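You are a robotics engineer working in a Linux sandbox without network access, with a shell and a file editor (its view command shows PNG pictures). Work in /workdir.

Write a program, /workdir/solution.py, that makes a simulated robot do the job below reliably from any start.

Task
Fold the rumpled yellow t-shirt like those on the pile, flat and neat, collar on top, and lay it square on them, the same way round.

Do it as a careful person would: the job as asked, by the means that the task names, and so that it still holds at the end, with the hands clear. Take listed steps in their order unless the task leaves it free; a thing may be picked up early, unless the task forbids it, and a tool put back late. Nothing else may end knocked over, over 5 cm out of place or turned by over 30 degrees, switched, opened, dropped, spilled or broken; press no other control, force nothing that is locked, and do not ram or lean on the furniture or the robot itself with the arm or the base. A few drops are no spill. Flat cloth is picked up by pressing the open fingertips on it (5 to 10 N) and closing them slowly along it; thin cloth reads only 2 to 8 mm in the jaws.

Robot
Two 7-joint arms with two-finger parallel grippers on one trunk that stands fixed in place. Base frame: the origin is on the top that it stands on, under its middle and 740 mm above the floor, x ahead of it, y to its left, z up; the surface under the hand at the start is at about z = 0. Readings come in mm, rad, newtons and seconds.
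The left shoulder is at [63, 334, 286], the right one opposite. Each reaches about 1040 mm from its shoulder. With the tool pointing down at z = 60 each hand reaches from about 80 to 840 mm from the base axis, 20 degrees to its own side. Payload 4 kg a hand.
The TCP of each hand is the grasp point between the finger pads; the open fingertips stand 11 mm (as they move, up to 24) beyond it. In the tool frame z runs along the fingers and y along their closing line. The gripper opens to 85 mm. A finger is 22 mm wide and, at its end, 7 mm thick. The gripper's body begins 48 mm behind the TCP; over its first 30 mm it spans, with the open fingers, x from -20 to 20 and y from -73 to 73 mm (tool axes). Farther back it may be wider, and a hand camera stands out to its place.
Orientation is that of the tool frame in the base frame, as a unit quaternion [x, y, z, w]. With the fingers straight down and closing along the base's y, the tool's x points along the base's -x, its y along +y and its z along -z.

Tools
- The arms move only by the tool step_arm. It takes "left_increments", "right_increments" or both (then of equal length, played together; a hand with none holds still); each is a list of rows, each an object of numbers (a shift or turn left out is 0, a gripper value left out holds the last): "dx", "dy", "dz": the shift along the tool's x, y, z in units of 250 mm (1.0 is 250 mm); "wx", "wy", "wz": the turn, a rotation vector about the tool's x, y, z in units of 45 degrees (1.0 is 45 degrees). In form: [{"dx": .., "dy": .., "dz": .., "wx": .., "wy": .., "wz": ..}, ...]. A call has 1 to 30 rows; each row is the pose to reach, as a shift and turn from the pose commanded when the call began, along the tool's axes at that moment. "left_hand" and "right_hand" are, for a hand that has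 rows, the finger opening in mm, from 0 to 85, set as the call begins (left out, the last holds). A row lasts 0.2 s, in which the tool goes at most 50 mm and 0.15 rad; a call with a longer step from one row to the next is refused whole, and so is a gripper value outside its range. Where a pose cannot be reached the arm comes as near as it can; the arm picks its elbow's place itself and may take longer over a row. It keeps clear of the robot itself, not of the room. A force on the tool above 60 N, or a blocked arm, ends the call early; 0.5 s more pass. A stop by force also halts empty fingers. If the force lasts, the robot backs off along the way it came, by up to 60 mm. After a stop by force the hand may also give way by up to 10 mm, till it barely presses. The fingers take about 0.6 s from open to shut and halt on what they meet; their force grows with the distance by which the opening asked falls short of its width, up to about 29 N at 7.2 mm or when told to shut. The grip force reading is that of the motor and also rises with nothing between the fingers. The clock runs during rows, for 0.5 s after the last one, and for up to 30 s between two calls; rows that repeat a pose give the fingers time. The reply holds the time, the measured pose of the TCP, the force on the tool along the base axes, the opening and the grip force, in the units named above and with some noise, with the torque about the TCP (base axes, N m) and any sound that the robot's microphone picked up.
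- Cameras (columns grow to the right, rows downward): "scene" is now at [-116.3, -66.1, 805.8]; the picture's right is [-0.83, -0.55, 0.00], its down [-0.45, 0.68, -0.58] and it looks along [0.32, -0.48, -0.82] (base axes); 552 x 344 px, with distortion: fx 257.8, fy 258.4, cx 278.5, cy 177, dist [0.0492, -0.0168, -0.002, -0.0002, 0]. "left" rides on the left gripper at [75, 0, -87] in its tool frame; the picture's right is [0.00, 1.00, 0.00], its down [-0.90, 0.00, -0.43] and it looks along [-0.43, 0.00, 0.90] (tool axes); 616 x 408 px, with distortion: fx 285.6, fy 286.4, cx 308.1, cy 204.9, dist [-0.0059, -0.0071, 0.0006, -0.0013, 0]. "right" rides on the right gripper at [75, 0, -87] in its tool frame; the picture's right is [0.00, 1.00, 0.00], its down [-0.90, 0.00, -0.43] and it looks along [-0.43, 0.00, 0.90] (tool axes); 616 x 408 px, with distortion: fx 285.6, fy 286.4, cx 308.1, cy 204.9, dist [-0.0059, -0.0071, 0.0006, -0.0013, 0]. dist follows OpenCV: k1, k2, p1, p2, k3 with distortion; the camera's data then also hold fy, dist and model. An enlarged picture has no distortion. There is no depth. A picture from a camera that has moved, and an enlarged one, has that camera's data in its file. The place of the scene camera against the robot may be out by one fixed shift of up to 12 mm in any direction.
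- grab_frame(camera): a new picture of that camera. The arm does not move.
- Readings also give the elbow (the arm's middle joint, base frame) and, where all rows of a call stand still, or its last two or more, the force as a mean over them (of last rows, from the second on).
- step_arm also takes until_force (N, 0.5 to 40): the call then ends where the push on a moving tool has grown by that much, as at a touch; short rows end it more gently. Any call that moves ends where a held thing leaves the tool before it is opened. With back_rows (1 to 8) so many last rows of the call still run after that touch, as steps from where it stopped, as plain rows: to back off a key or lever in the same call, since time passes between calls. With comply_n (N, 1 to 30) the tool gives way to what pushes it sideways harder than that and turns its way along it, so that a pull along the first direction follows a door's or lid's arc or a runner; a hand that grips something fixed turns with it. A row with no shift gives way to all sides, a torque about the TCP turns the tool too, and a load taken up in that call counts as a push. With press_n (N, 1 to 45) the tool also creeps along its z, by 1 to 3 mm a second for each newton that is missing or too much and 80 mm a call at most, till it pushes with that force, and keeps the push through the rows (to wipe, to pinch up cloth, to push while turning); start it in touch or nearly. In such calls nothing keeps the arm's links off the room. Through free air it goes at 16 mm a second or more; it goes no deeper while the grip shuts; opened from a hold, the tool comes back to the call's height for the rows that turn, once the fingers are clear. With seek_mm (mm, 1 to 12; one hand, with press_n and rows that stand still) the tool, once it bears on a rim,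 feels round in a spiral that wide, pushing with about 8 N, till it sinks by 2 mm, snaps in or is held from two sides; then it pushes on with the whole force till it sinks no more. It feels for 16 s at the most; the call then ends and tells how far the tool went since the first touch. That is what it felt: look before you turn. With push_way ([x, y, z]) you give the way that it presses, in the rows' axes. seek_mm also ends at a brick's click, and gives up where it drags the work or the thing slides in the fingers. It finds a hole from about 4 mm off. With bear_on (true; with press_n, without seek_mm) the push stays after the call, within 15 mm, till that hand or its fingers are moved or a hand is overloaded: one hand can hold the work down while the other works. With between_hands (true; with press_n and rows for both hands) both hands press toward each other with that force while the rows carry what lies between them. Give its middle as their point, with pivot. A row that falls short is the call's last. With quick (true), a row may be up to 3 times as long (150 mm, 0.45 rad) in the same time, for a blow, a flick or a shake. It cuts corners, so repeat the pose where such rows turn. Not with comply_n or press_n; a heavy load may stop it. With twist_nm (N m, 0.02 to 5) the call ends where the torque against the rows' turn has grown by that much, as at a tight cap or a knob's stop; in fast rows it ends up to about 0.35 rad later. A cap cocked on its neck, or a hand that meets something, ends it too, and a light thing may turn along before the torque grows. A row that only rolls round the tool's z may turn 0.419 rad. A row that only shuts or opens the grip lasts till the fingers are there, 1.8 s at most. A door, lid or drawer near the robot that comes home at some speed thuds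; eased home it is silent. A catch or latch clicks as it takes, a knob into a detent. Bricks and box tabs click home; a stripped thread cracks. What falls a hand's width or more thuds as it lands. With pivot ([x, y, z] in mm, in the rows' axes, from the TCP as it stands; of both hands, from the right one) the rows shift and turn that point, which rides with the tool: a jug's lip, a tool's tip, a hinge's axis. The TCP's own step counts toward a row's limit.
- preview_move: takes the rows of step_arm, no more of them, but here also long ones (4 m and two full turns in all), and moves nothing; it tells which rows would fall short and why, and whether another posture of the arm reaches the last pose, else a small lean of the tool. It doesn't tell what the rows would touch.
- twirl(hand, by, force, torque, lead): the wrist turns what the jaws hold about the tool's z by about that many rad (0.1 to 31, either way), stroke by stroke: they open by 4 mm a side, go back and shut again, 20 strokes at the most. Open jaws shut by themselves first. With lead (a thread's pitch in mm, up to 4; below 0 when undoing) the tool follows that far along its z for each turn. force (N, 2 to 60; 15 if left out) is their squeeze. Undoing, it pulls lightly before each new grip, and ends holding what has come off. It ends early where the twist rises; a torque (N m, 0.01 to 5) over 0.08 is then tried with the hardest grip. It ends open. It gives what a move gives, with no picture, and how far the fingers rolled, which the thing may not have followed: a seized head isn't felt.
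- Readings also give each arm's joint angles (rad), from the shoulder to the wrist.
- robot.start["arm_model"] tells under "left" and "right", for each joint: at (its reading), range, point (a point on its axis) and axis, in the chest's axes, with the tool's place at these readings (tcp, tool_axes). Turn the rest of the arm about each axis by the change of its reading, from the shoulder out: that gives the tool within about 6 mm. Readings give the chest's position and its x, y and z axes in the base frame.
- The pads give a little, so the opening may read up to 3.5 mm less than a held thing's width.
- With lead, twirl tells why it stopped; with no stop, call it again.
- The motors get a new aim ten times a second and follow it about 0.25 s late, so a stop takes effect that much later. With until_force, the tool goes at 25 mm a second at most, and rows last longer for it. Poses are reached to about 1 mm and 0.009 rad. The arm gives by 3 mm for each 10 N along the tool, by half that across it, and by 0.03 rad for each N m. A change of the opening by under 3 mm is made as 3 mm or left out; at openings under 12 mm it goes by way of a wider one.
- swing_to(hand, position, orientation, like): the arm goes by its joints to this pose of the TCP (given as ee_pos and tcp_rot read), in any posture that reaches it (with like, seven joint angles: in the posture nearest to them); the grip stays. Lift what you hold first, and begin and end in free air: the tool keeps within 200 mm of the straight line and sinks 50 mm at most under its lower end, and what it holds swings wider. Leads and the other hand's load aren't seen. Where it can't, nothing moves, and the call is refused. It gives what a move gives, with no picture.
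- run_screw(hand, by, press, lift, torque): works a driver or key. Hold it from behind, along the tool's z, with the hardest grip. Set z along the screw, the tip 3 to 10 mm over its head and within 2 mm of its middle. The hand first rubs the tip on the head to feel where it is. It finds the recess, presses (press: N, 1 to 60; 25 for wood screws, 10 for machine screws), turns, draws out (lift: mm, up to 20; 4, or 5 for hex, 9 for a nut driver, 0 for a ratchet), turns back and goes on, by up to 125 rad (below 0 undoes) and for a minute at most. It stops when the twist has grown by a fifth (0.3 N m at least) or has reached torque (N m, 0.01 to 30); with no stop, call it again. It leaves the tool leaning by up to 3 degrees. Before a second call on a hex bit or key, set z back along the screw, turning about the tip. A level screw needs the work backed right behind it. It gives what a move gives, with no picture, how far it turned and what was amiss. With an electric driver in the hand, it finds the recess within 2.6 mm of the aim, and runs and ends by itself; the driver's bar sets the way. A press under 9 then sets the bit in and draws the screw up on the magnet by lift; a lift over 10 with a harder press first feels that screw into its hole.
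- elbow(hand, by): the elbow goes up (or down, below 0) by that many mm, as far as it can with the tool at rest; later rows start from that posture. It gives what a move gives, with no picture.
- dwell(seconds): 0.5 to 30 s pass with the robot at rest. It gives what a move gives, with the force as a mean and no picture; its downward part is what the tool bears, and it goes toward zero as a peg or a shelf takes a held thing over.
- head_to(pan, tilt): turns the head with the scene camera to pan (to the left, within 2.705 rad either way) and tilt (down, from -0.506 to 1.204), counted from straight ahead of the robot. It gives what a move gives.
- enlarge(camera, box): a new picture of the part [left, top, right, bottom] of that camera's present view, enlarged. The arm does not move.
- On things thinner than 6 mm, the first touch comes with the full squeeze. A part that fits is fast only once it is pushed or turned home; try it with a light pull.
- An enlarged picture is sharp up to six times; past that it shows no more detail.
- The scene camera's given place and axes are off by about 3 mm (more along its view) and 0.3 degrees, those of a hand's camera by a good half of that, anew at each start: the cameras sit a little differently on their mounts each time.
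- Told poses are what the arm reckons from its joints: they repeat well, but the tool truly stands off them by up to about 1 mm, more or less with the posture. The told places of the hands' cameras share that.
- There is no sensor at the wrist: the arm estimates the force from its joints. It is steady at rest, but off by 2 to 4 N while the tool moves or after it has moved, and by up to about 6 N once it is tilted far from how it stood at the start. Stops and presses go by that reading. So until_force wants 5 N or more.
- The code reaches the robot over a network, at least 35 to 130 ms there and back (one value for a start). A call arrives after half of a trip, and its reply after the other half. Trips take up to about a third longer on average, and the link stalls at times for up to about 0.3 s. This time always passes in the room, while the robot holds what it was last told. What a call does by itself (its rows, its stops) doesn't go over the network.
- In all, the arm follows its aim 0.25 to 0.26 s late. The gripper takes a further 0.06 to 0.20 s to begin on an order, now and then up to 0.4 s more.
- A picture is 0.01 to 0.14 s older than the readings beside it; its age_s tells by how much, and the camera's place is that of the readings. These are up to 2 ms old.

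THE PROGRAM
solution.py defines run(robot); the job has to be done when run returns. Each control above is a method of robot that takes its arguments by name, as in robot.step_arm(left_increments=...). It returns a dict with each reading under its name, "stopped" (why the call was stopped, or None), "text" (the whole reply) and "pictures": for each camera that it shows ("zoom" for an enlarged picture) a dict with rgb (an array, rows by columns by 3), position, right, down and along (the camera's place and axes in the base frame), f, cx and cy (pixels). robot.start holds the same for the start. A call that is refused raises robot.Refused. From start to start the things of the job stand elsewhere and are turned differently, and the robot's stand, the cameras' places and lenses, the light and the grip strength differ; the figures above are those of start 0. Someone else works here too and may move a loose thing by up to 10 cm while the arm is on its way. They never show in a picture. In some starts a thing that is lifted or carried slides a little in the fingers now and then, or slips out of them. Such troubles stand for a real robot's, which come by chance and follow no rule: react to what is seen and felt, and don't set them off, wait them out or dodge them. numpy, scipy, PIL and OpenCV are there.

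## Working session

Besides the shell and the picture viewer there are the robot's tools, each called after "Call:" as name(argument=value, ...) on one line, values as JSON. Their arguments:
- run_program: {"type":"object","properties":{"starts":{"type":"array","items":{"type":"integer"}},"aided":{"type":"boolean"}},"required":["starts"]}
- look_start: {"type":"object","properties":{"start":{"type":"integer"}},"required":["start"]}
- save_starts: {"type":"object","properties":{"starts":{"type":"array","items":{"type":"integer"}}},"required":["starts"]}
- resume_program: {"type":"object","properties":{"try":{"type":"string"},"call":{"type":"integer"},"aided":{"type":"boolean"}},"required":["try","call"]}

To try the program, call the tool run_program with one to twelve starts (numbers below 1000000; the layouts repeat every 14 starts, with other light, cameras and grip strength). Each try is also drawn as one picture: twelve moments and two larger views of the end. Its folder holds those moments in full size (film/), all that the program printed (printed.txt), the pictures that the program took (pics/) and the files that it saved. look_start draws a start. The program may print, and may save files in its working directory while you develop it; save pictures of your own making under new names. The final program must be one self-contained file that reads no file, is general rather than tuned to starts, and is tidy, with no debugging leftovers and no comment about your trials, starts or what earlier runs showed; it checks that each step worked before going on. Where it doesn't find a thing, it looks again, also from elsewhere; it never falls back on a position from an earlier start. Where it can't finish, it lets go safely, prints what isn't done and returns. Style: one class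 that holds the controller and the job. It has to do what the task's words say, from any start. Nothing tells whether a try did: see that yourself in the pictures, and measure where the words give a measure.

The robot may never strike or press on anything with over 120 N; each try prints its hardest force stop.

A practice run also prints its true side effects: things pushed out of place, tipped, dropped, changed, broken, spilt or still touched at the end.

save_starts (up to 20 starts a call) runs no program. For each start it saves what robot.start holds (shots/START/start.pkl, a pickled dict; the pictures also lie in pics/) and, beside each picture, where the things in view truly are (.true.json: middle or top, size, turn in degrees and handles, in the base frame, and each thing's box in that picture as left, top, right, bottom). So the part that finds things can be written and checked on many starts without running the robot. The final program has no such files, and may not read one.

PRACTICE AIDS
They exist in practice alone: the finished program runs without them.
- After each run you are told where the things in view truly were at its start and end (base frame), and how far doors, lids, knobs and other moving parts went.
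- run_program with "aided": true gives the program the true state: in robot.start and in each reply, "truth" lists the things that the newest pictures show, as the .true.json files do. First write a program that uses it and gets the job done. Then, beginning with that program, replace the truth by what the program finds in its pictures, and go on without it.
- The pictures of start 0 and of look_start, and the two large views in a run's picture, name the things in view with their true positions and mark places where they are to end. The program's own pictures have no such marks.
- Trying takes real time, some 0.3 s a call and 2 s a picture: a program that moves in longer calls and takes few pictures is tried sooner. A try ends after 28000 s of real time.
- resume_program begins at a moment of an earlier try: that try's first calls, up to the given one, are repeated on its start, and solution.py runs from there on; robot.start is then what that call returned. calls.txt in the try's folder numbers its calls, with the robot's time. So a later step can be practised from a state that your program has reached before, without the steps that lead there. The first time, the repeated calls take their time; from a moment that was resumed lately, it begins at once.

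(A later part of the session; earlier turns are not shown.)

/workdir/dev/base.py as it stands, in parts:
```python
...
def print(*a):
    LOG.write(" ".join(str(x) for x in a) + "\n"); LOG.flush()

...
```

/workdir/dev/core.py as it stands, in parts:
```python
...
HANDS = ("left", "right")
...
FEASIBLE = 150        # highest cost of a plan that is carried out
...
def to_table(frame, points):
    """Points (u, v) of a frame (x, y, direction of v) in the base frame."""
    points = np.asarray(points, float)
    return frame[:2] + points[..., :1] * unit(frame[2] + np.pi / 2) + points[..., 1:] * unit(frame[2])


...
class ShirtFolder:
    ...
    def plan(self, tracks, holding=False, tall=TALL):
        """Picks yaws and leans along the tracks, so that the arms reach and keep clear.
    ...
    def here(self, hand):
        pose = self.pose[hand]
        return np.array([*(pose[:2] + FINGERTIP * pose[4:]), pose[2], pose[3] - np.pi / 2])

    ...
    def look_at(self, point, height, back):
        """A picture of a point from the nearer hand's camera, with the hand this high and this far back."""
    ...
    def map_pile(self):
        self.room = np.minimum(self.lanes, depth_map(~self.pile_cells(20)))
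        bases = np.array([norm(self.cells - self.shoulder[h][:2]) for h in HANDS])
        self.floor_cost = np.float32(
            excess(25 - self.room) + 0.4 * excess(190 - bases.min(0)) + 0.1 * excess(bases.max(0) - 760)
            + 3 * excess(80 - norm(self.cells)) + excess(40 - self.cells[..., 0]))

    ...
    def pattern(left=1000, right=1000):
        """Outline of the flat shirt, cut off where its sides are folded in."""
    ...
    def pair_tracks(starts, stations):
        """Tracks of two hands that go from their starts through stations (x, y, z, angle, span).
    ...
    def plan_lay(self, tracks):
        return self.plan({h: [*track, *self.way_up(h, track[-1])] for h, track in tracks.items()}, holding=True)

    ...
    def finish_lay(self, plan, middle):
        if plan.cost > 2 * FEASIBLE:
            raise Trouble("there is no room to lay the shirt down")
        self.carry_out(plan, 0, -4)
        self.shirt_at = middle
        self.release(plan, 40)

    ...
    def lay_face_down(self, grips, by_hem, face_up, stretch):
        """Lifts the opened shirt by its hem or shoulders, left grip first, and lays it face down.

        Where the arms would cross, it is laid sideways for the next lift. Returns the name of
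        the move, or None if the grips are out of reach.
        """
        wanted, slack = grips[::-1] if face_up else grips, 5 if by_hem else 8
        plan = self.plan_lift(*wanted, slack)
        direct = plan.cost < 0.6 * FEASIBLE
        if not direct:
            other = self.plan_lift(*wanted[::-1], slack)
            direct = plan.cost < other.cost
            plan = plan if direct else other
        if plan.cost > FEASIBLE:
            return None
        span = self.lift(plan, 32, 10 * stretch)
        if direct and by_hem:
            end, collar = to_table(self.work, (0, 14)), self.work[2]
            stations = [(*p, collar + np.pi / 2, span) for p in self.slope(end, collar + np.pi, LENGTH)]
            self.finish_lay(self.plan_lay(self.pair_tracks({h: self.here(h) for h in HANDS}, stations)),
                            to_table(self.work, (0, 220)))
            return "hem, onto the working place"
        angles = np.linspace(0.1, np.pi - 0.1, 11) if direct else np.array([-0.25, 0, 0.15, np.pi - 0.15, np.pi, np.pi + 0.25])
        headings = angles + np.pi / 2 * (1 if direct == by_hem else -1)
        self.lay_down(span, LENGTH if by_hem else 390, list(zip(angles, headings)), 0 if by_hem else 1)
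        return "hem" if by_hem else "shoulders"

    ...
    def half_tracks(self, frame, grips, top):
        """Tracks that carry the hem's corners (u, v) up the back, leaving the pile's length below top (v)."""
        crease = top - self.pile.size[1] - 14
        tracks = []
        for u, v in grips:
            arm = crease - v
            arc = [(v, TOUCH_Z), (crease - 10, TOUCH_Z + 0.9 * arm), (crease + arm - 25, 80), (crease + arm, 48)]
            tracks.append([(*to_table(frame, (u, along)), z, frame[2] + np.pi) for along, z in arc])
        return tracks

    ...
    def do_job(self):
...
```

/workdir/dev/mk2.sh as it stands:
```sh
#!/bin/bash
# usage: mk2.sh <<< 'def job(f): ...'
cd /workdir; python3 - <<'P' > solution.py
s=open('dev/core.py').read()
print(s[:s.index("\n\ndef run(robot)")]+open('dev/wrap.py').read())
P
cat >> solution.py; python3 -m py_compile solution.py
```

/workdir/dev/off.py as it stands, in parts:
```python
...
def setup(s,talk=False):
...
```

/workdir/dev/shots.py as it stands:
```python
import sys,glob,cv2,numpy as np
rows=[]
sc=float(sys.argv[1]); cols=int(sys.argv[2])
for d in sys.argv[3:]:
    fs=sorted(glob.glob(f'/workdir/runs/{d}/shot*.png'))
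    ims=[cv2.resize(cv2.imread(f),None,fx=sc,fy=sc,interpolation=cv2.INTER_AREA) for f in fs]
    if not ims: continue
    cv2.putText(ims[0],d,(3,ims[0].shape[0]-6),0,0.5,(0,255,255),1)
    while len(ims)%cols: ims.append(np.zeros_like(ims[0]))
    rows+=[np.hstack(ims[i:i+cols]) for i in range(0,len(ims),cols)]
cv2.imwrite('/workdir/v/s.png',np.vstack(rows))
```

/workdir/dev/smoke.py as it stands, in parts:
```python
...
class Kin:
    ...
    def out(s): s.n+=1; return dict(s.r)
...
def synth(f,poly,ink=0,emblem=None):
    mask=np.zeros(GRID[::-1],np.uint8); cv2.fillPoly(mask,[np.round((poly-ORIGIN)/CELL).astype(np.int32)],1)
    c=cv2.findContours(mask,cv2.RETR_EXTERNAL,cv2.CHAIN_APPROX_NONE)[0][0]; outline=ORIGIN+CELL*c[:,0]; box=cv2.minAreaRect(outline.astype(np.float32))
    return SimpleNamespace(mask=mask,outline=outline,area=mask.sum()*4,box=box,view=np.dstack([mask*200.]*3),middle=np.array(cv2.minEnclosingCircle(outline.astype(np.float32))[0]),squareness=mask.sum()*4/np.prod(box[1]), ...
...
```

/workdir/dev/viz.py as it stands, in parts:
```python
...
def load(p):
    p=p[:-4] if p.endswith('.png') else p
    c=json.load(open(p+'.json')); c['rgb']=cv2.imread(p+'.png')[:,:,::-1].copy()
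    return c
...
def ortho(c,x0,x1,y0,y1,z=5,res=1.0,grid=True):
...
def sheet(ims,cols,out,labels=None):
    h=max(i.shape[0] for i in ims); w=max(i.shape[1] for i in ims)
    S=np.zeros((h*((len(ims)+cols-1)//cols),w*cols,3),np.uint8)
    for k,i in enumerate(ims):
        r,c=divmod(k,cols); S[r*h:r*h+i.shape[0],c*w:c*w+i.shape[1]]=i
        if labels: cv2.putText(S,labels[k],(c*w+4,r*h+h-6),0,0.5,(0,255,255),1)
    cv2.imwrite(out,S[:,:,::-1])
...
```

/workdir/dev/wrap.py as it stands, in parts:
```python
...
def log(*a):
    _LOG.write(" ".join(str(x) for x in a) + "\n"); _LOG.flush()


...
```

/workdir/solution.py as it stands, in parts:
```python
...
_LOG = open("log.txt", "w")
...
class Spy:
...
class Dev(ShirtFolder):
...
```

```bash
cd /workdir; export OMP_NUM_THREADS=1; sed -i 's/crease = top - self.pile.size\[1\] - 14/crease = top - self.pile.size[1] - 12/' dev/core.py
cat > dev/job33.py <<'P'
def job(f):
    global ATTEMPTS, LIFTS
    ATTEMPTS, LIFTS = 1, 11
    f.do_job()
    f.look_at(f.pile.frame[:2], 400, 400)
P
dev/mk2.sh < dev/job33.py
cat > dev/dry.py <<'P'
"""Runs solution.py's job on the kinematic fake with scripted sights. usage: dry.py start [attempts]"""
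import sys,os; sys.path.insert(0,'/workdir/dev')
from smoke import *
os.makedirs(f'/tmp/dry{sys.argv[1]}',exist_ok=True); os.chdir(f'/tmp/dry{sys.argv[1]}')
import importlib.util
sp=importlib.util.spec_from_file_location('sol','/workdir/solution.py'); sol=importlib.util.module_from_spec(sp); sp.loader.exec_module(sol)
s=int(sys.argv[1])
g,heap,pic=setup(s)
k=Kin(g.robot.start); k.head_to=lambda **a:k.out(); k.enlarge=lambda **a:{}; k.grab_frame=lambda camera:{'pictures':{camera:pic}}
f=sol.Dev(sol.Spy(k)) if hasattr(sol,'Dev') else sol.ShirtFolder(k)
rect=np.array([(-1,-1),(1,-1),(1,1),(-1,1)])*[92,111]
S=pickle.load(open('/tmp/samples.pkl','rb')); rnd=np.random.default_rng(s)
def survey():
    f.pile=g.pile; f.lanes=g.lanes; f.map_pile(); f.shirt_at=heap.middle
f.survey=survey
n=[0]; bad=[int(sys.argv[2]) if len(sys.argv)>2 else 0]
def find(height=5,view=0):
    n[0]+=1; i=n[0]
    if height==16: n[0]=0; return synth(f,to_table(f.work,rect+[0,319]))
    if height==8: f.k=getattr(f,'k',0)+1; return synth(f,to_table(f.work,f.pattern(94,1000 if f.k%2 else 94)))
    if i==1: return synth(f,heap.outline)
    if i<6:
        q=S[rnd.integers(len(S))]; return synth(f,q[2]-q[7]+f.work_middle,q[3],q[4])
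    return synth(f,to_table(f.work,f.pattern()))
f.find_shirt=find
def view(near,top,without=None,back=130):
    f.look_at(near,400,back); fr=f.pile.frame+[*rnd.normal(0,4,2),0.02]
    off=0
    if f.laden and bad[0]: bad[0]-=1; off=40
    return pic,synth(f,to_table(fr,rect),4700,to_table(fr,f.pile.emblem+off))
f.view_pile=view; f.yellow_things=lambda *a:[]
if len(sys.argv)>2: f.do_job()
else: sol.job(f)
if hasattr(sol,'Dev'):
    sol._LOG.flush()
    print(''.join(l[:150].rstrip('\n')+'\n' for l in open('log.txt') if ' > ' in l and any(w in l for w in ('draw_out','lay_face','choose_pair','fold ','push','turn_over','clear','let_go')) or 'TROUBLE' in l))
P
(python3 dev/dry.py 0 1 > /tmp/a.txt 2>&1 &  python3 dev/dry.py 2 > /tmp/b.txt 2>&1; wait); cat /tmp/a.txt /tmp/b.txt | cut -c1-170
```

```text
Attempt 1 failed: the shirt does not lie square on the pile.
The shirt lies folded on the pile.
[0s 16r] > draw_out ((294.45, -361.50, 28, 2.62))
[0s 17r] > lay_face_down (((413.25, 170.36, 28, 1.88), (104.28, 70.51, 28, 1.88)), True, True, False)
[0s 17r] > lay_face_down (((214.20, 230.93, 28, 2.65), (79.06, -21.04, 28, 2.65)), True, True, False)
[0s 18r] > lay_face_down (((94.39, 60.19, 28, 2.55), (323.77, 201.12, 28, 1.65)), False, False, False)
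[0s 19r] > lay_face_down (((530.27, -25.89, 28, 0.68), (369.69, 172.56, 28, 0.68)), True, True, True)
[0s 19r] > lay_face_down (((302.53, -204.76, 28, -2.04), (98.58, -20.72, 28, -2.94)), False, True, True)
[0s 19r] > lay_face_down (((338.07, 261.26, 28, 1.95), (68.23, 152.97, 28, 1.95)), True, False, False)
[0s 20r] > fold ({cost=47.75}, 26, the side)
[0s 20r] > fold ({cost=13.27}, 26, the side)
[0s 20r] > fold ({cost=11.06}, 38, the hem)
[0s 30r] > push ([ 425.3  -503.9     1.65])
[0s 30r] > push ([ 413.8  -354.34    1.65])
[0s 30r] > turn_over ({area=41880 box=((316.48, -80.21), (186.44, 225.81), 21.80) middle=[317.01 -80.32] squareness=0.99 ink=0}, [316.48 -80.21  -1.19
[0s 30r] > push ([ 425.3  -503.9     1.65])
[0s 30r] > push ([ 684.54 -483.96    1.65])
  TROUBLE in attempt the shirt does not lie square on the pile
[0s 30r] > let_go ()
[0s 30r] > clear_pile ()
[0s 31r] > draw_out ((663.49, -432.63, 76, 1.69))
[0s 31r] > draw_out ((455.55, -478.50, 28, -0.52))
[0s 32r] > lay_face_down (((210.68, 179.28, 28, 1.83), (476.86, 131.14, 28, 0.93)), False, True, False)
[0s 32r] > choose_pair (({point=[78. 70.] fill=0.30}, {point=[ 438. -154.] fill=0.33}, {point=[452. 178.] fill=0.35}, {point=[216. 146.] fill=0.37}, {
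[0s 33r] > lay_face_down (((420.48, -158.23, 28, -1.08), (150.47, -139.79, 28, -1.98)), False, True, False)
[0s 34r] > lay_face_down (((498.13, -89.53, 28, -0.65), (259.06, -213.03, 28, -1.55)), False, False, False)
[0s 34r] > lay_face_down (((338.07, 261.26, 28, 1.95), (68.23, 152.97, 28, 1.95)), True, False, False)
[0s 35r] > fold ({cost=47.75}, 26, the side)
[0s 35r] > fold ({cost=13.27}, 26, the side)
[0s 35r] > fold ({cost=11.06}, 38, the hem)
[0s 39r] > push ([ 453.97 -513.73    1.71])
[0s 39r] > push ([ 429.65 -335.38    1.71])
[0s 40r] > turn_over ({area=41880 box=((316.48, -80.21), (186.44, 225.81), 21.80) middle=[317.01 -80.32] squareness=0.99 ink=0}, [316.48 -80.21  -1.19
[0s 40r] > push ([ 453.97 -513.73    1.71])
[0s 40r] > push ([ 671.96 -484.01    1.71])

Trying again: there is no room to lay the shirt down.
The shirt lies folded on the pile.
[0s 16r] > draw_out ((475.50, 306.45, 28, -2.09))
[0s 16r] > choose_pair (({point=[332. -70.] fill=0.32}, {point=[168. 122.] fill=0.33}, {point=[522. 258.] fill=0.37}, {point=[624. 162.] fill=0.39}, {
[0s 17r] > lay_face_down (((464.08, 321.69, 28, 0.97), (595.10, 84.37, 28, 0.07)), False, False, False)
[0s 18r] > lay_face_down (((575.18, 27.55, 28, -0.77), (318.57, -59.01, 28, -1.67)), False, False, False)
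[0s 19r] > lay_face_down (((200.73, 228.58, 28, 3.28), (233.48, 1.18, 28, 3.28)), True, False, True)
  TROUBLE in finish_lay there is no room to lay the shirt down
  TROUBLE in lay_face_down there is no room to lay the shirt down
  TROUBLE in smooth there is no room to lay the shirt down
[0s 19r] > let_go ()
[0s 19r] > lay_face_down (((113.93, 139.28, 28, 3.70), (268.35, -108.35, 28, 3.70)), True, False, False)
[0s 19r] > fold ({cost=4.58}, 26, the side)
[0s 19r] > fold ({cost=9.41}, 26, the side)
[0s 19r] > fold ({cost=28.19}, 38, the hem)
[0s 27r] > push ([704.57 331.81  -3.08])
[0s 27r] > turn_over ({area=41584 box=((454.99, 176.98), (223.62, 185.89), 32.11) middle=[455. 177.] squareness=1.00 ink=0}, [454.99 176.98   0.56])
[0s 27r] > push ([683.37 671.15  -3.08])
```

```bash
cd /workdir; export OMP_NUM_THREADS=1; python3 - <<'P'
s=open('dev/core.py').read()
a='''            self.finish_lay(self.plan_lay(self.pair_tracks({h: self.here(h) for h in HANDS}, stations)),
                            to_table(self.work, (0, 220)))
            return "hem, onto the working place"
'''
b='''            plan = self.plan_lay(self.pair_tracks({h: self.here(h) for h in HANDS}, stations))
            if span < 350 and plan.cost < 2 * FEASIBLE:
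                self.finish_lay(plan, to_table(self.work, (0, 220)))
                return "hem, onto the working place"
'''
assert a in s
s=s.replace(a,b)
open('dev/core.py','w').write(s)
P
dev/mk2.sh < dev/job33.py; (python3 dev/dry.py 4 > /tmp/a.txt 2>&1 &  python3 dev/dry.py 2 > /tmp/b.txt 2>&1; wait); cat /tmp/a.txt /tmp/b.txt | cut -c1-170
```

```text
The shirt lies folded on the pile.
[0s 26r] > draw_out ((253.44, -355.44, 28, 2.36))
[0s 27r] > lay_face_down (((70.51, 26.54, 28, 3.12), (67.20, -141.38, 28, 3.12)), True, False, True)
[0s 27r] > lay_face_down (((369.48, 204.18, 28, 0.91), (423.03, -70.86, 28, 0.01)), False, False, True)
[0s 28r] > lay_face_down (((360.91, 178.71, 28, 0.85), (459.00, -72.09, 28, -0.05)), False, False, False)
[0s 28r] > lay_face_down (((31.12, 43.62, 28, 3.65), (164.80, -197.56, 28, 3.65)), True, False, True)
[0s 28r] > lay_face_down (((30.78, 45.78, 28, 3.66), (172.85, -202.85, 28, 3.66)), True, False, False)
[0s 28r] > choose_pair (({point=[18. 50.] fill=0.29}, {point=[452. 122.] fill=0.35}, {point=[234. 182.] fill=0.35}, {point=[306. 234.] fill=0.36}, {po
[0s 29r] > choose_pair (({point=[480. -30.] fill=0.27}, {point=[ 58. 120.] fill=0.33}, {point=[  96. -168.] fill=0.33}, {point=[282. 174.] fill=0.38})
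[0s 30r] > lay_face_down (((48.39, 54.19, 28, 2.55), (277.77, 195.12, 28, 1.65)), False, False, False)
[0s 31r] > lay_face_down (((272.93, 278.54, 28, 2.02), (10.26, 151.26, 28, 2.02)), True, False, False)
[0s 32r] > fold ({cost=112.76}, 26, the side)
[0s 32r] > fold ({cost=34.96}, 26, the side)
[0s 32r] > fold ({cost=26.94}, 38, the hem)
[0s 38r] > push ([ 369.73 -500.43    1.65])
[0s 38r] > push ([ 357.53 -350.93    1.65])
[0s 39r] > turn_over ({area=41532 box=((271.92, -64.04), (185.89, 224.57), 25.14) middle=[272. -64.] squareness=0.99 ink=0}, [271.92 -64.04  -1.13])
[0s 39r] > push ([ 369.73 -500.43    1.65])
[0s 39r] > push ([ 589.   -482.53    1.65])

The shirt lies folded on the pile.
[0s 17r] > draw_out ((475.50, 306.45, 28, -2.09))
[0s 17r] > choose_pair (({point=[332. -70.] fill=0.32}, {point=[168. 122.] fill=0.33}, {point=[522. 258.] fill=0.37}, {point=[624. 162.] fill=0.39}, {
[0s 18r] > lay_face_down (((464.08, 321.69, 28, 0.97), (595.10, 84.37, 28, 0.07)), False, False, False)
[0s 19r] > lay_face_down (((575.18, 27.55, 28, -0.77), (318.57, -59.01, 28, -1.67)), False, False, False)
[0s 20r] > lay_face_down (((200.73, 228.58, 28, 3.28), (233.48, 1.18, 28, 3.28)), True, False, True)
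[0s 20r] > lay_face_down (((113.93, 139.28, 28, 3.70), (268.35, -108.35, 28, 3.70)), True, False, False)
[0s 21r] > fold ({cost=4.58}, 26, the side)
[0s 21r] > fold ({cost=9.41}, 26, the side)
[0s 21r] > fold ({cost=28.19}, 38, the hem)
[0s 30r] > push ([704.57 331.81  -3.08])
[0s 30r] > turn_over ({area=41584 box=((454.99, 176.98), (223.62, 185.89), 32.11) middle=[455. 177.] squareness=1.00 ink=0}, [454.99 176.98   0.56])
[0s 30r] > push ([683.37 671.15  -3.08])
```

Call:
run_program(starts=[14,15,16,17,18,19,20,21,22,23,25,27], aided=true)

```text
start 14: the program ran to its end; ended at 599 s after 236 calls; force stops 0; side effects: none; picture: runs/033_start14/film.png
truly, at the start (base frame, mm): yellow t-shirt middle [379.0, -457.0, 26.0], its own corners (two of the hem, then the upper outer ends) [[363.0, -449.0, 1.0], [391.0, -509.0, 1.0], [409.0, -547.0, 5.0], [321.0, -378.0, 1.0]], the middle of its top edge [369.0, -572.0, 1.0], 24% lying open; heart practice frame middle [681.0, -186.0, 25.0], turned 90.0 degrees; folded yellow t-shirt middle [682.0, -485.0, 31.0], turned 1.0 degrees; folded yellow t-shirt middle [689.0, -474.0, 10.0], turned -1.0 degrees; leaf practice frame middle [678.0, 140.0, 25.0], turned 90.0 degrees
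truly, at the end (base frame, mm): yellow t-shirt middle [272.0, 10.0, 5.0], its own corners (two of the hem, then the upper outer ends) [[343.0, -253.0, 2.0], [61.0, -139.0, 12.0], [169.0, 159.0, 1.0], [466.0, 20.0, 1.0]], the middle of its top edge [342.0, 195.0, 2.0], 94% lying open
Attempt 1 failed: the shirt would not lie flat.
Not done: the shirt does not lie neatly folded on the pile.

start 15: the program ran to its end; ended at 781 s after 305 calls; force stops 0; side effects: none; picture: runs/033_start15/film.png
truly, at the start (base frame, mm): yellow t-shirt middle [396.0, -374.0, 26.0], its own corners (two of the hem, then the upper outer ends) [[378.0, -368.0, 1.0], [414.0, -424.0, 1.0], [438.0, -460.0, 5.0], [327.0, -303.0, 1.0]], the middle of its top edge [401.0, -489.0, 1.0], 24% lying open; heart practice frame middle [681.0, -187.0, 25.0], turned 90.0 degrees; leaf practice frame middle [678.0, 139.0, 25.0], turned 90.0 degrees; folded yellow t-shirt middle [682.0, -485.0, 31.0], turned 1.0 degrees; folded yellow t-shirt middle [689.0, -474.0, 10.0], turned -1.0 degrees
truly, at the end (base frame, mm): yellow t-shirt middle [690.0, -502.0, 55.0], its own corners (two of the hem, then the upper outer ends) [[645.0, -417.0, 51.0], [763.0, -412.0, 43.0], [748.0, -473.0, 51.0], [643.0, -461.0, 58.0]], the middle of its top edge [710.0, -391.0, 43.0], 28% lying open
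Attempt 1 failed: the shirt does not lie square on the pile.
Not done: the shirt does not lie neatly folded on the pile.

start 16: the program ran to its end; ended at 614 s after 247 calls; force stops 0; side effects: none; picture: runs/033_start16/film.png
truly, at the start (base frame, mm): yellow t-shirt middle [574.0, 393.0, 26.0], its own corners (two of the hem, then the upper outer ends) [[567.0, 375.0, 1.0], [625.0, 408.0, 1.0], [661.0, 430.0, 5.0], [500.0, 327.0, 1.0]], the middle of its top edge [689.0, 392.0, 1.0], 24% lying open; heart practice frame middle [387.0, 681.0, 25.0], turned 180.0 degrees; folded yellow t-shirt middle [685.0, 681.0, 31.0], turned 91.0 degrees; punch needle middle [447.0, 875.0, 11.0], turned -178.0 degrees; folded yellow t-shirt middle [674.0, 689.0, 10.0], turned 89.0 degrees; maple punch needle middle [581.0, -86.0, 11.0], turned 155.0 degrees; punch needle middle [447.0, 927.0, 11.0], turned 176.0 degrees; yarn ball middle [505.0, -252.0, 34.0], turned -150.0 degrees; leaf practice frame middle [61.0, 678.0, 25.0], turned 180.0 degrees; punch needle middle [447.0, 979.0, 11.0], turned 180.0 degrees
truly, at the end (base frame, mm): yellow t-shirt middle [711.0, 680.0, 55.0], its own corners (two of the hem, then the upper outer ends) [[618.0, 631.0, 58.0], [620.0, 716.0, 47.0], [664.0, 729.0, 51.0], [720.0, 636.0, 59.0]], the middle of its top edge [592.0, 675.0, 44.0], 27% lying open
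Attempt 1 failed: the shirt does not lie square on the pile.
Not done: the shirt does not lie neatly folded on the pile.

start 17: the program ran to its end; ended at 716 s after 295 calls; force stops 0; side effects: none; picture: runs/033_start17/film.png
truly, at the start (base frame, mm): yellow t-shirt middle [583.0, 387.0, 26.0], its own corners (two of the hem, then the upper outer ends) [[577.0, 369.0, 1.0], [634.0, 405.0, 1.0], [669.0, 428.0, 5.0], [512.0, 319.0, 1.0]], the middle of its top edge [698.0, 391.0, 1.0], 24% lying open; heart practice frame middle [387.0, 681.0, 25.0], turned 180.0 degrees; maple punch needle middle [581.0, -86.0, 11.0], turned 155.0 degrees; folded yellow t-shirt middle [685.0, 681.0, 31.0], turned 91.0 degrees; yarn ball middle [505.0, -252.0, 34.0], turned -150.0 degrees; folded yellow t-shirt middle [674.0, 689.0, 10.0], turned 89.0 degrees
truly, at the end (base frame, mm): yellow t-shirt middle [701.0, 687.0, 59.0], its own corners (two of the hem, then the upper outer ends) [[615.0, 619.0, 48.0], [614.0, 735.0, 45.0], [696.0, 725.0, 63.0], [672.0, 645.0, 63.0]], the middle of its top edge [588.0, 697.0, 44.0], 25% lying open
The shirt lies folded on the pile.

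start 18: the program ran to its end; ended at 643 s after 252 calls; force stops 0; side effects: none; picture: runs/033_start18/film.png
truly, at the start (base frame, mm): yellow t-shirt middle [324.0, -465.0, 26.0], its own corners (two of the hem, then the upper outer ends) [[307.0, -457.0, 1.0], [334.0, -518.0, 1.0], [352.0, -556.0, 5.0], [266.0, -385.0, 1.0]], the middle of its top edge [311.0, -580.0, 1.0], 24% lying open; leaf practice frame middle [578.0, 139.0, 25.0], turned 90.0 degrees; folded yellow t-shirt middle [582.0, -485.0, 31.0], turned 1.0 degrees; heart practice frame middle [581.0, -187.0, 25.0], turned 90.0 degrees; folded yellow t-shirt middle [589.0, -474.0, 10.0], turned -1.0 degrees
truly, at the end (base frame, mm): yellow t-shirt middle [330.0, 4.0, 8.0], its own corners (two of the hem, then the upper outer ends) [[122.0, -134.0, 11.0], [167.0, 167.0, 5.0], [378.0, 224.0, 1.0], [384.0, -237.0, 1.0]], the middle of its top edge [334.0, 10.0, 7.0], 65% lying open
Trying again: an arm was held up.
Attempt 1 failed: the shirt would not lie flat.
Not done: the shirt does not lie neatly folded on the pile.

start 19: the program ran to its end; ended at 578 s after 228 calls; force stops 0; side effects: none; picture: runs/033_start19/film.png
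truly, at the start (base frame, mm): yellow t-shirt middle [610.0, 389.0, 26.0], its own corners (two of the hem, then the upper outer ends) [[601.0, 372.0, 1.0], [663.0, 399.0, 1.0], [701.0, 416.0, 5.0], [529.0, 333.0, 1.0]], the middle of its top edge [724.0, 375.0, 1.0], 24% lying open; heart practice frame middle [387.0, 681.0, 25.0], turned -180.0 degrees; maple punch needle middle [581.0, -86.0, 11.0], turned 155.0 degrees; yarn ball middle [505.0, -252.0, 34.0], turned -150.0 degrees
truly, at the end (base frame, mm): yellow t-shirt middle [695.0, 678.0, 56.0], its own corners (two of the hem, then the upper outer ends) [[619.0, 617.0, 49.0], [612.0, 723.0, 47.0], [627.0, 717.0, 59.0], [687.0, 655.0, 50.0]], the middle of its top edge [574.0, 669.0, 43.0], 27% lying open
The shirt lies folded on the pile.

start 20: the program ran to its end; ended at 654 s after 261 calls; force stops 0; side effects: none; picture: runs/033_start20/film.png
truly, at the start (base frame, mm): yellow t-shirt middle [377.0, -485.0, 26.0], its own corners (two of the hem, then the upper outer ends) [[358.0, -486.0, 1.0], [412.0, -525.0, 1.0], [447.0, -549.0, 5.0], [287.0, -445.0, 1.0]], the middle of its top edge [424.0, -590.0, 1.0], 24% lying open; folded yellow t-shirt middle [682.0, -485.0, 31.0], turned 1.0 degrees; heart practice frame middle [681.0, -187.0, 25.0], turned 90.0 degrees; folded yellow t-shirt middle [689.0, -474.0, 10.0], turned -1.0 degrees; leaf practice frame middle [678.0, 139.0, 25.0], turned 90.0 degrees
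truly, at the end (base frame, mm): yellow t-shirt middle [682.0, -509.0, 56.0], its own corners (two of the hem, then the upper outer ends) [[637.0, -417.0, 46.0], [733.0, -449.0, 50.0], [710.0, -495.0, 47.0], [626.0, -460.0, 61.0]], the middle of its top edge [697.0, -391.0, 43.0], 28% lying open
truly, parts that move: staple gun lever turns from 0 (shut) to 20 (open) degrees: -0 at the start, -0 to -0 on the way, -0 at the end
The shirt lies folded on the pile.

start 21: the program ran to its end; ended at 760 s after 311 calls; force stops 0; side effects: hare needle was pushed out of place; picture: runs/033_start21/film.png
truly, at the start (base frame, mm): yellow t-shirt middle [597.0, 374.0, 26.0], its own corners (two of the hem, then the upper outer ends) [[593.0, 355.0, 1.0], [646.0, 396.0, 1.0], [679.0, 422.0, 5.0], [532.0, 299.0, 1.0]], the middle of its top edge [711.0, 388.0, 1.0], 24% lying open; heart practice frame middle [337.0, 681.0, 25.0], turned 180.0 degrees; folded yellow t-shirt middle [635.0, 681.0, 31.0], turned 91.0 degrees; folded yellow t-shirt middle [624.0, 689.0, 10.0], turned 89.0 degrees; maple punch needle middle [531.0, -86.0, 11.0], turned 155.0 degrees; punch needle middle [397.0, 875.0, 11.0], turned -178.0 degrees; yarn ball middle [455.0, -252.0, 34.0], turned -150.0 degrees; punch needle middle [397.0, 927.0, 11.0], turned 176.0 degrees
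truly, at the end (base frame, mm): yellow t-shirt middle [646.0, 687.0, 57.0], its own corners (two of the hem, then the upper outer ends) [[576.0, 637.0, 45.0], [577.0, 759.0, 60.0], [620.0, 738.0, 51.0], [623.0, 635.0, 50.0]], the middle of its top edge [516.0, 700.0, 40.0], 28% lying open
The shirt lies folded on the pile.

start 22: the program ran to its end; ended at 562 s after 232 calls; force stops 0; side effects: none; picture: runs/033_start22/film.png
truly, at the start (base frame, mm): yellow t-shirt middle [404.0, -424.0, 26.0], its own corners (two of the hem, then the upper outer ends) [[386.0, -417.0, 1.0], [420.0, -475.0, 1.0], [442.0, -511.0, 5.0], [339.0, -350.0, 1.0]], the middle of its top edge [404.0, -539.0, 1.0], 24% lying open; leaf practice frame middle [678.0, 140.0, 25.0], turned 90.0 degrees; heart practice frame middle [681.0, -186.0, 25.0], turned 90.0 degrees; folded yellow t-shirt middle [682.0, -485.0, 31.0], turned 1.0 degrees
truly, at the end (base frame, mm): yellow t-shirt middle [385.0, 37.0, 5.0], its own corners (two of the hem, then the upper outer ends) [[261.0, 251.0, 12.0], [164.0, -45.0, 6.0], [393.0, -227.0, 4.0], [469.0, 243.0, 4.0]], the middle of its top edge [361.0, 20.0, 6.0], 68% lying open
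Trying again: a pinch did not catch the cloth.
Trying again: an arm was held up.
Trying again: an arm was held up.
Attempt 1 failed: the shirt would not lie flat.
Not done: the shirt does not lie neatly folded on the pile.

start 23: the program ran to its end; ended at 582 s after 227 calls; force stops 0; side effects: none; picture: runs/033_start23/film.png
truly, at the start (base frame, mm): yellow t-shirt middle [397.0, -470.0, 26.0], its own corners (two of the hem, then the upper outer ends) [[382.0, -458.0, 1.0], [399.0, -523.0, 1.0], [411.0, -564.0, 5.0], [353.0, -381.0, 1.0]], the middle of its top edge [367.0, -581.0, 1.0], 23% lying open; folded yellow t-shirt middle [682.0, -485.0, 31.0], turned 1.0 degrees; folded yellow t-shirt middle [689.0, -474.0, 10.0], turned -1.0 degrees; leaf practice frame middle [678.0, 139.0, 25.0], turned 90.0 degrees; heart practice frame middle [681.0, -187.0, 25.0], turned 90.0 degrees
truly, at the end (base frame, mm): yellow t-shirt middle [311.0, 2.0, 4.0], its own corners (two of the hem, then the upper outer ends) [[360.0, -258.0, 2.0], [88.0, -138.0, 6.0], [266.0, 172.0, 8.0], [525.0, 3.0, 8.0]], the middle of its top edge [382.0, 180.0, 2.0], 91% lying open
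Attempt 1 failed: the shirt would not lie flat.
Not done: the shirt does not lie neatly folded on the pile.

start 25: the program ran to its end; ended at 621 s after 231 calls; force stops 0; side effects: none; picture: runs/033_start25/film.png
truly, at the start (base frame, mm): yellow t-shirt middle [505.0, -504.0, 26.0], its own corners (two of the hem, then the upper outer ends) [[487.0, -497.0, 1.0], [522.0, -554.0, 1.0], [544.0, -590.0, 5.0], [438.0, -431.0, 1.0]], the middle of its top edge [507.0, -619.0, 1.0], 24% lying open; leaf practice frame middle [778.0, 40.0, 25.0], turned 90.0 degrees; heart practice frame middle [781.0, -286.0, 25.0], turned 90.0 degrees
truly, at the end (base frame, mm): yellow t-shirt middle [378.0, 10.0, 5.0], its own corners (two of the hem, then the upper outer ends) [[355.0, -257.0, 7.0], [122.0, -68.0, 2.0], [295.0, 181.0, 1.0], [562.0, -35.0, 9.0]], the middle of its top edge [501.0, 171.0, 3.0], 94% lying open
Attempt 1 failed: the shirt would not lie flat.
Not done: the shirt does not lie neatly folded on the pile.

start 27: the program ran to its end; ended at 603 s after 249 calls; force stops 0; side effects: none; picture: runs/033_start27/film.png
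truly, at the start (base frame, mm): yellow t-shirt middle [583.0, 379.0, 26.0], its own corners (two of the hem, then the upper outer ends) [[571.0, 364.0, 1.0], [636.0, 379.0, 1.0], [677.0, 389.0, 5.0], [493.0, 338.0, 1.0]], the middle of its top edge [692.0, 344.0, 1.0], 24% lying open; heart practice frame middle [387.0, 681.0, 25.0], turned 180.0 degrees; folded yellow t-shirt middle [685.0, 681.0, 31.0], turned 91.0 degrees; folded yellow t-shirt middle [674.0, 689.0, 10.0], turned 89.0 degrees; punch needle middle [447.0, 875.0, 11.0], turned -178.0 degrees; maple punch needle middle [581.0, -86.0, 11.0], turned 155.0 degrees; yarn ball middle [505.0, -252.0, 34.0], turned -150.0 degrees; punch needle middle [447.0, 927.0, 11.0], turned 176.0 degrees
truly, at the end (base frame, mm): yellow t-shirt middle [322.0, 97.0, 9.0], its own corners (two of the hem, then the upper outer ends) [[329.0, 28.0, 7.0], [253.0, -62.0, 21.0], [102.0, 145.0, 10.0], [554.0, 191.0, 4.0]], the middle of its top edge [315.0, 263.0, 3.0], 67% lying open
Trying again: an arm was held up.
Attempt 1 failed: the shirt would not lie flat.
Not done: the shirt does not lie neatly folded on the pile.
```

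```bash
cd /workdir; cat > dev/moves.sh <<'P'
#!/bin/bash
for d in /workdir/runs/$1_*; do echo "== $(basename $d): $(grep -E '< (smooth|open_up|misfit)|TROUBLE|> (fold_sides|stack|clear_pile)' $d/log.txt | sed -E 's/ +< (smooth) /S:/; s/ +< open_up //; s/, onto the working place/W/; s/ +< misfit /misfit=/; s/.*> (fold_sides|stack|clear_pile).*/\1/; s/ +TROUBLE in ([a-z_]+).*/!\1/' | tr '\n' ' ') $(tail -1 $d/log.txt | cut -c1-9)"; done
P
chmod +x dev/moves.sh; dev/moves.sh 033; rm -f v/s.png; python3 dev/shots.py 0.42 14 $(cd runs; ls -d 033_*)
```

```text
== 033_start14: tip pair pair S:shoulders S:hem S:hem S:shoulders S:hem S:hem S:shoulders S:hem !spread_out !attempt  END 2215.
== 033_start15: tip pair pair pair hemW S:shoulders S:hemW fold_sides stack misfit=24.75 !attempt  END 2821.
== 033_start16: tip pair hemW S:hemW S:shoulders S:hemW fold_sides stack misfit=23.14 !attempt  END 2231.
== 033_start17: tip pair pair pair hemW pair S:hemW S:hemW fold_sides stack misfit=15.21  END 2520.
== 033_start18: tip pair pair pair hemW hemW pair !finish_lay !lay_down !lay_face_down !smooth tip pair pair !spread_out !attempt  END 2940.
== 033_start19: tip pair pair S:shoulders S:hemW fold_sides stack misfit=18.16  END 2043.
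== 033_start20: tip pair hem S:hem S:shoulders S:hemW fold_sides stack misfit=17.47  END 2181.
== 033_start21: tip pair pair pair tip pair hemW S:shoulders S:hemW fold_sides stack misfit=18.98  END 2896.
== 033_start22: tip pair pair !pinch !lift !open_up tip pair hemW !pinch !lift !lay_face_down !smooth !pinch !lift !lay_face_down !smooth tip pair !spread_out !attempt  END 2074.
== 033_start23: tip pair pair S:shoulders S:hem S:hem S:shoulders S:hem S:hemW S:shoulders S:hem !spread_out !attempt  END 2363.
== 033_start25: tip pair hemW S:hem S:shoulders S:hem S:hem S:shoulders S:hem S:hem S:shoulders !spread_out !attempt  END 2504.
== 033_start27: tip pair pair hemW hemW pair hem !pinch !lift !lay_face_down !open_up tip pair hemW !spread_out !attempt  END 2411.
```

View /workdir/v/s.png

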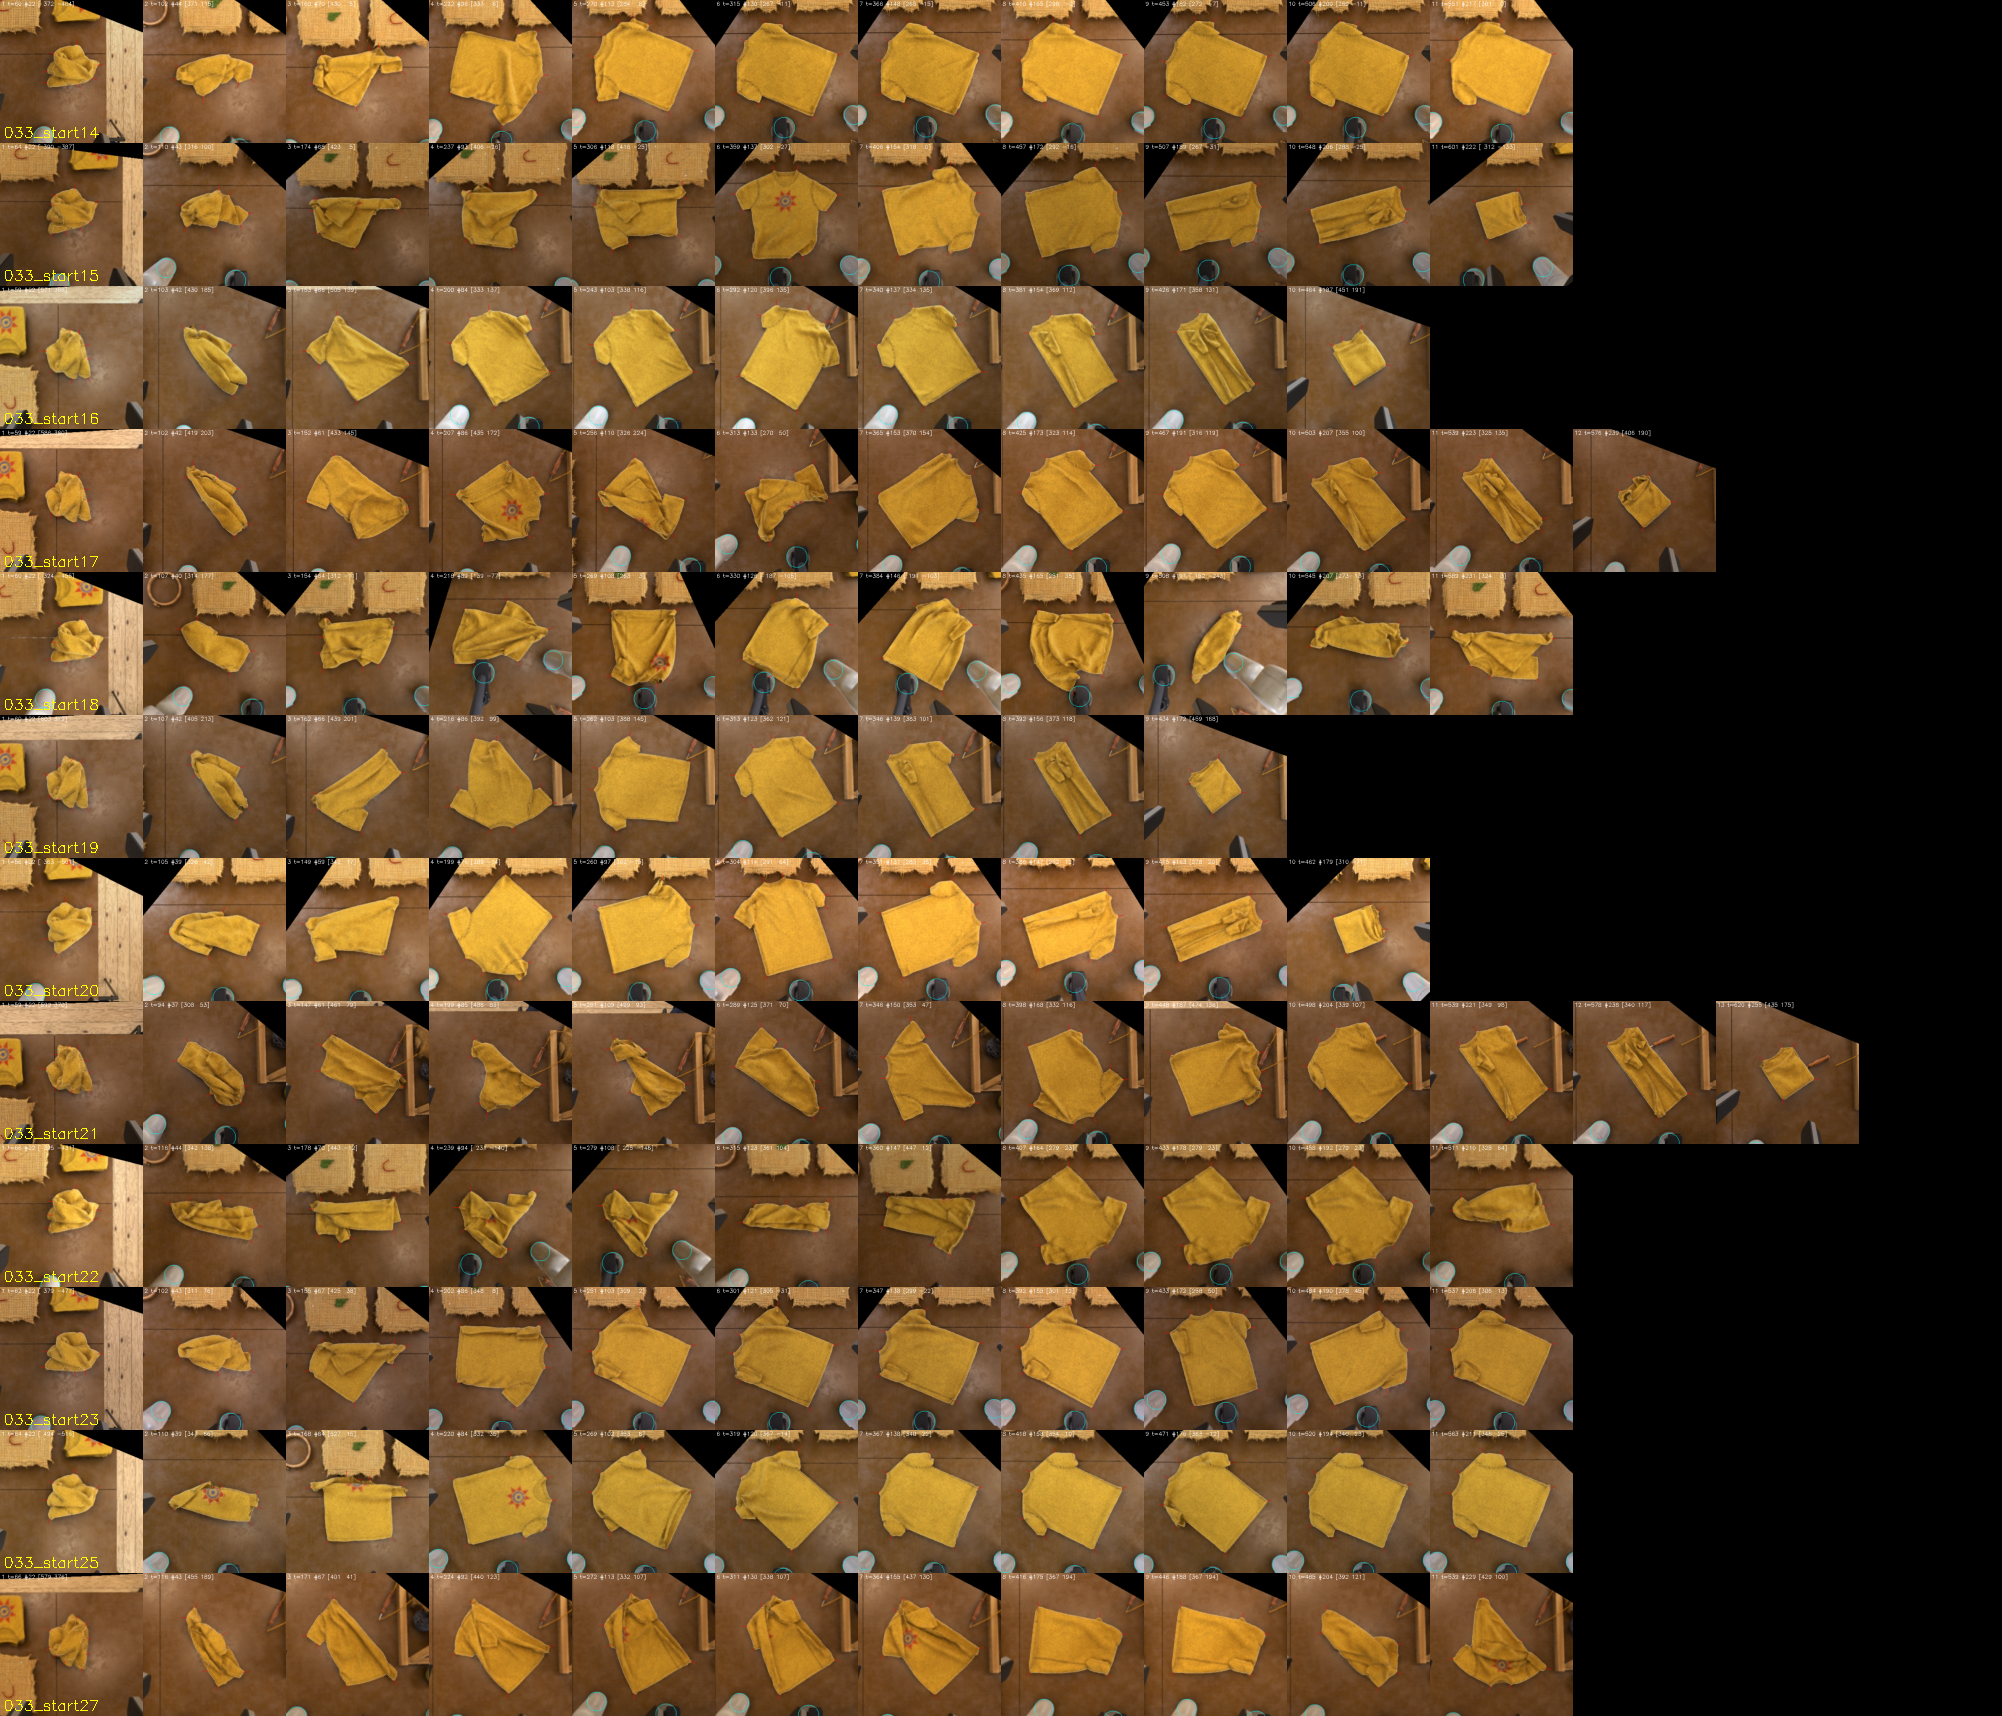

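```bash
cd /workdir; cat > dev/stackv.py <<'P'
"""Face-down packet, the shirt on the pile at the berth, and at home, with the pile's true outline."""
import sys,re; sys.path.insert(0,'/workdir/dev')
from viz import *
ims=[];nm=[]
for run in sys.argv[2:]:
    fs=[x for x in sorted(glob.glob(f'/workdir/runs/{run}/pics/*.png')) if '/000_' not in x]
    L=open(f'/workdir/runs/{run}/log.txt').read().split('\n'); n=-1; pile=None; want=[]
    for l in L:
        if ' picture ' in l: n+=1
        m=re.search(r'TRUTH pile \[([-\d.]+), ([-\d.]+), 3[01].0\] ([-\d.]+)',l)
        if m: pile=(float(m[1]),float(m[2]),np.radians(float(m[3]))+np.pi/2)
        m=re.search(r'state namespace\(frame=array\(\[([^\]]*)\]',l)
        if m and 'TRUTH' not in ''.join(L): pile=tuple(map(float,m[1].split(',')))
        if '< check_packet' in l: want.append((n,np.array(re.findall(r'\[([^\]]*)\]',l)[-1].split(),float),16,'down'))
        if '< misfit' in l or 'TROUBLE in misfit' in l: want.append((n,pile,54,l.strip()[2:16]))
    if not any(w[2]>20 for w in want): continue
    want.append((n-1,pile,54,'home')); want.append((n,pile,54,'aslant'))
    for n,fr,z,name in want:
        c=load(fs[n]); x,y,a=fr; r=0.8; H=200
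        im=ortho(c,x-H,x+H,y-H,y+H,z=z,res=r,grid=False)
        k=im.shape[0]/2; im=cv2.warpAffine(im,cv2.getRotationMatrix2D((k,k),-np.degrees(a),1),im.shape[:2]); k=int(k)
        cv2.rectangle(im,(k-118,k-143),(k+118,k+143),(0,255,255),1)
        ims.append(im[k-190:k+190,k-160:k+160].copy()); nm.append(run[4:]+' '+name)
sheet(ims,int(sys.argv[1]),'/workdir/v/s.png',nm)
P
rm -f v/s.png; python3 dev/stackv.py 4 $(cd runs; ls -d 033_*)
```

```text
(no output)
```

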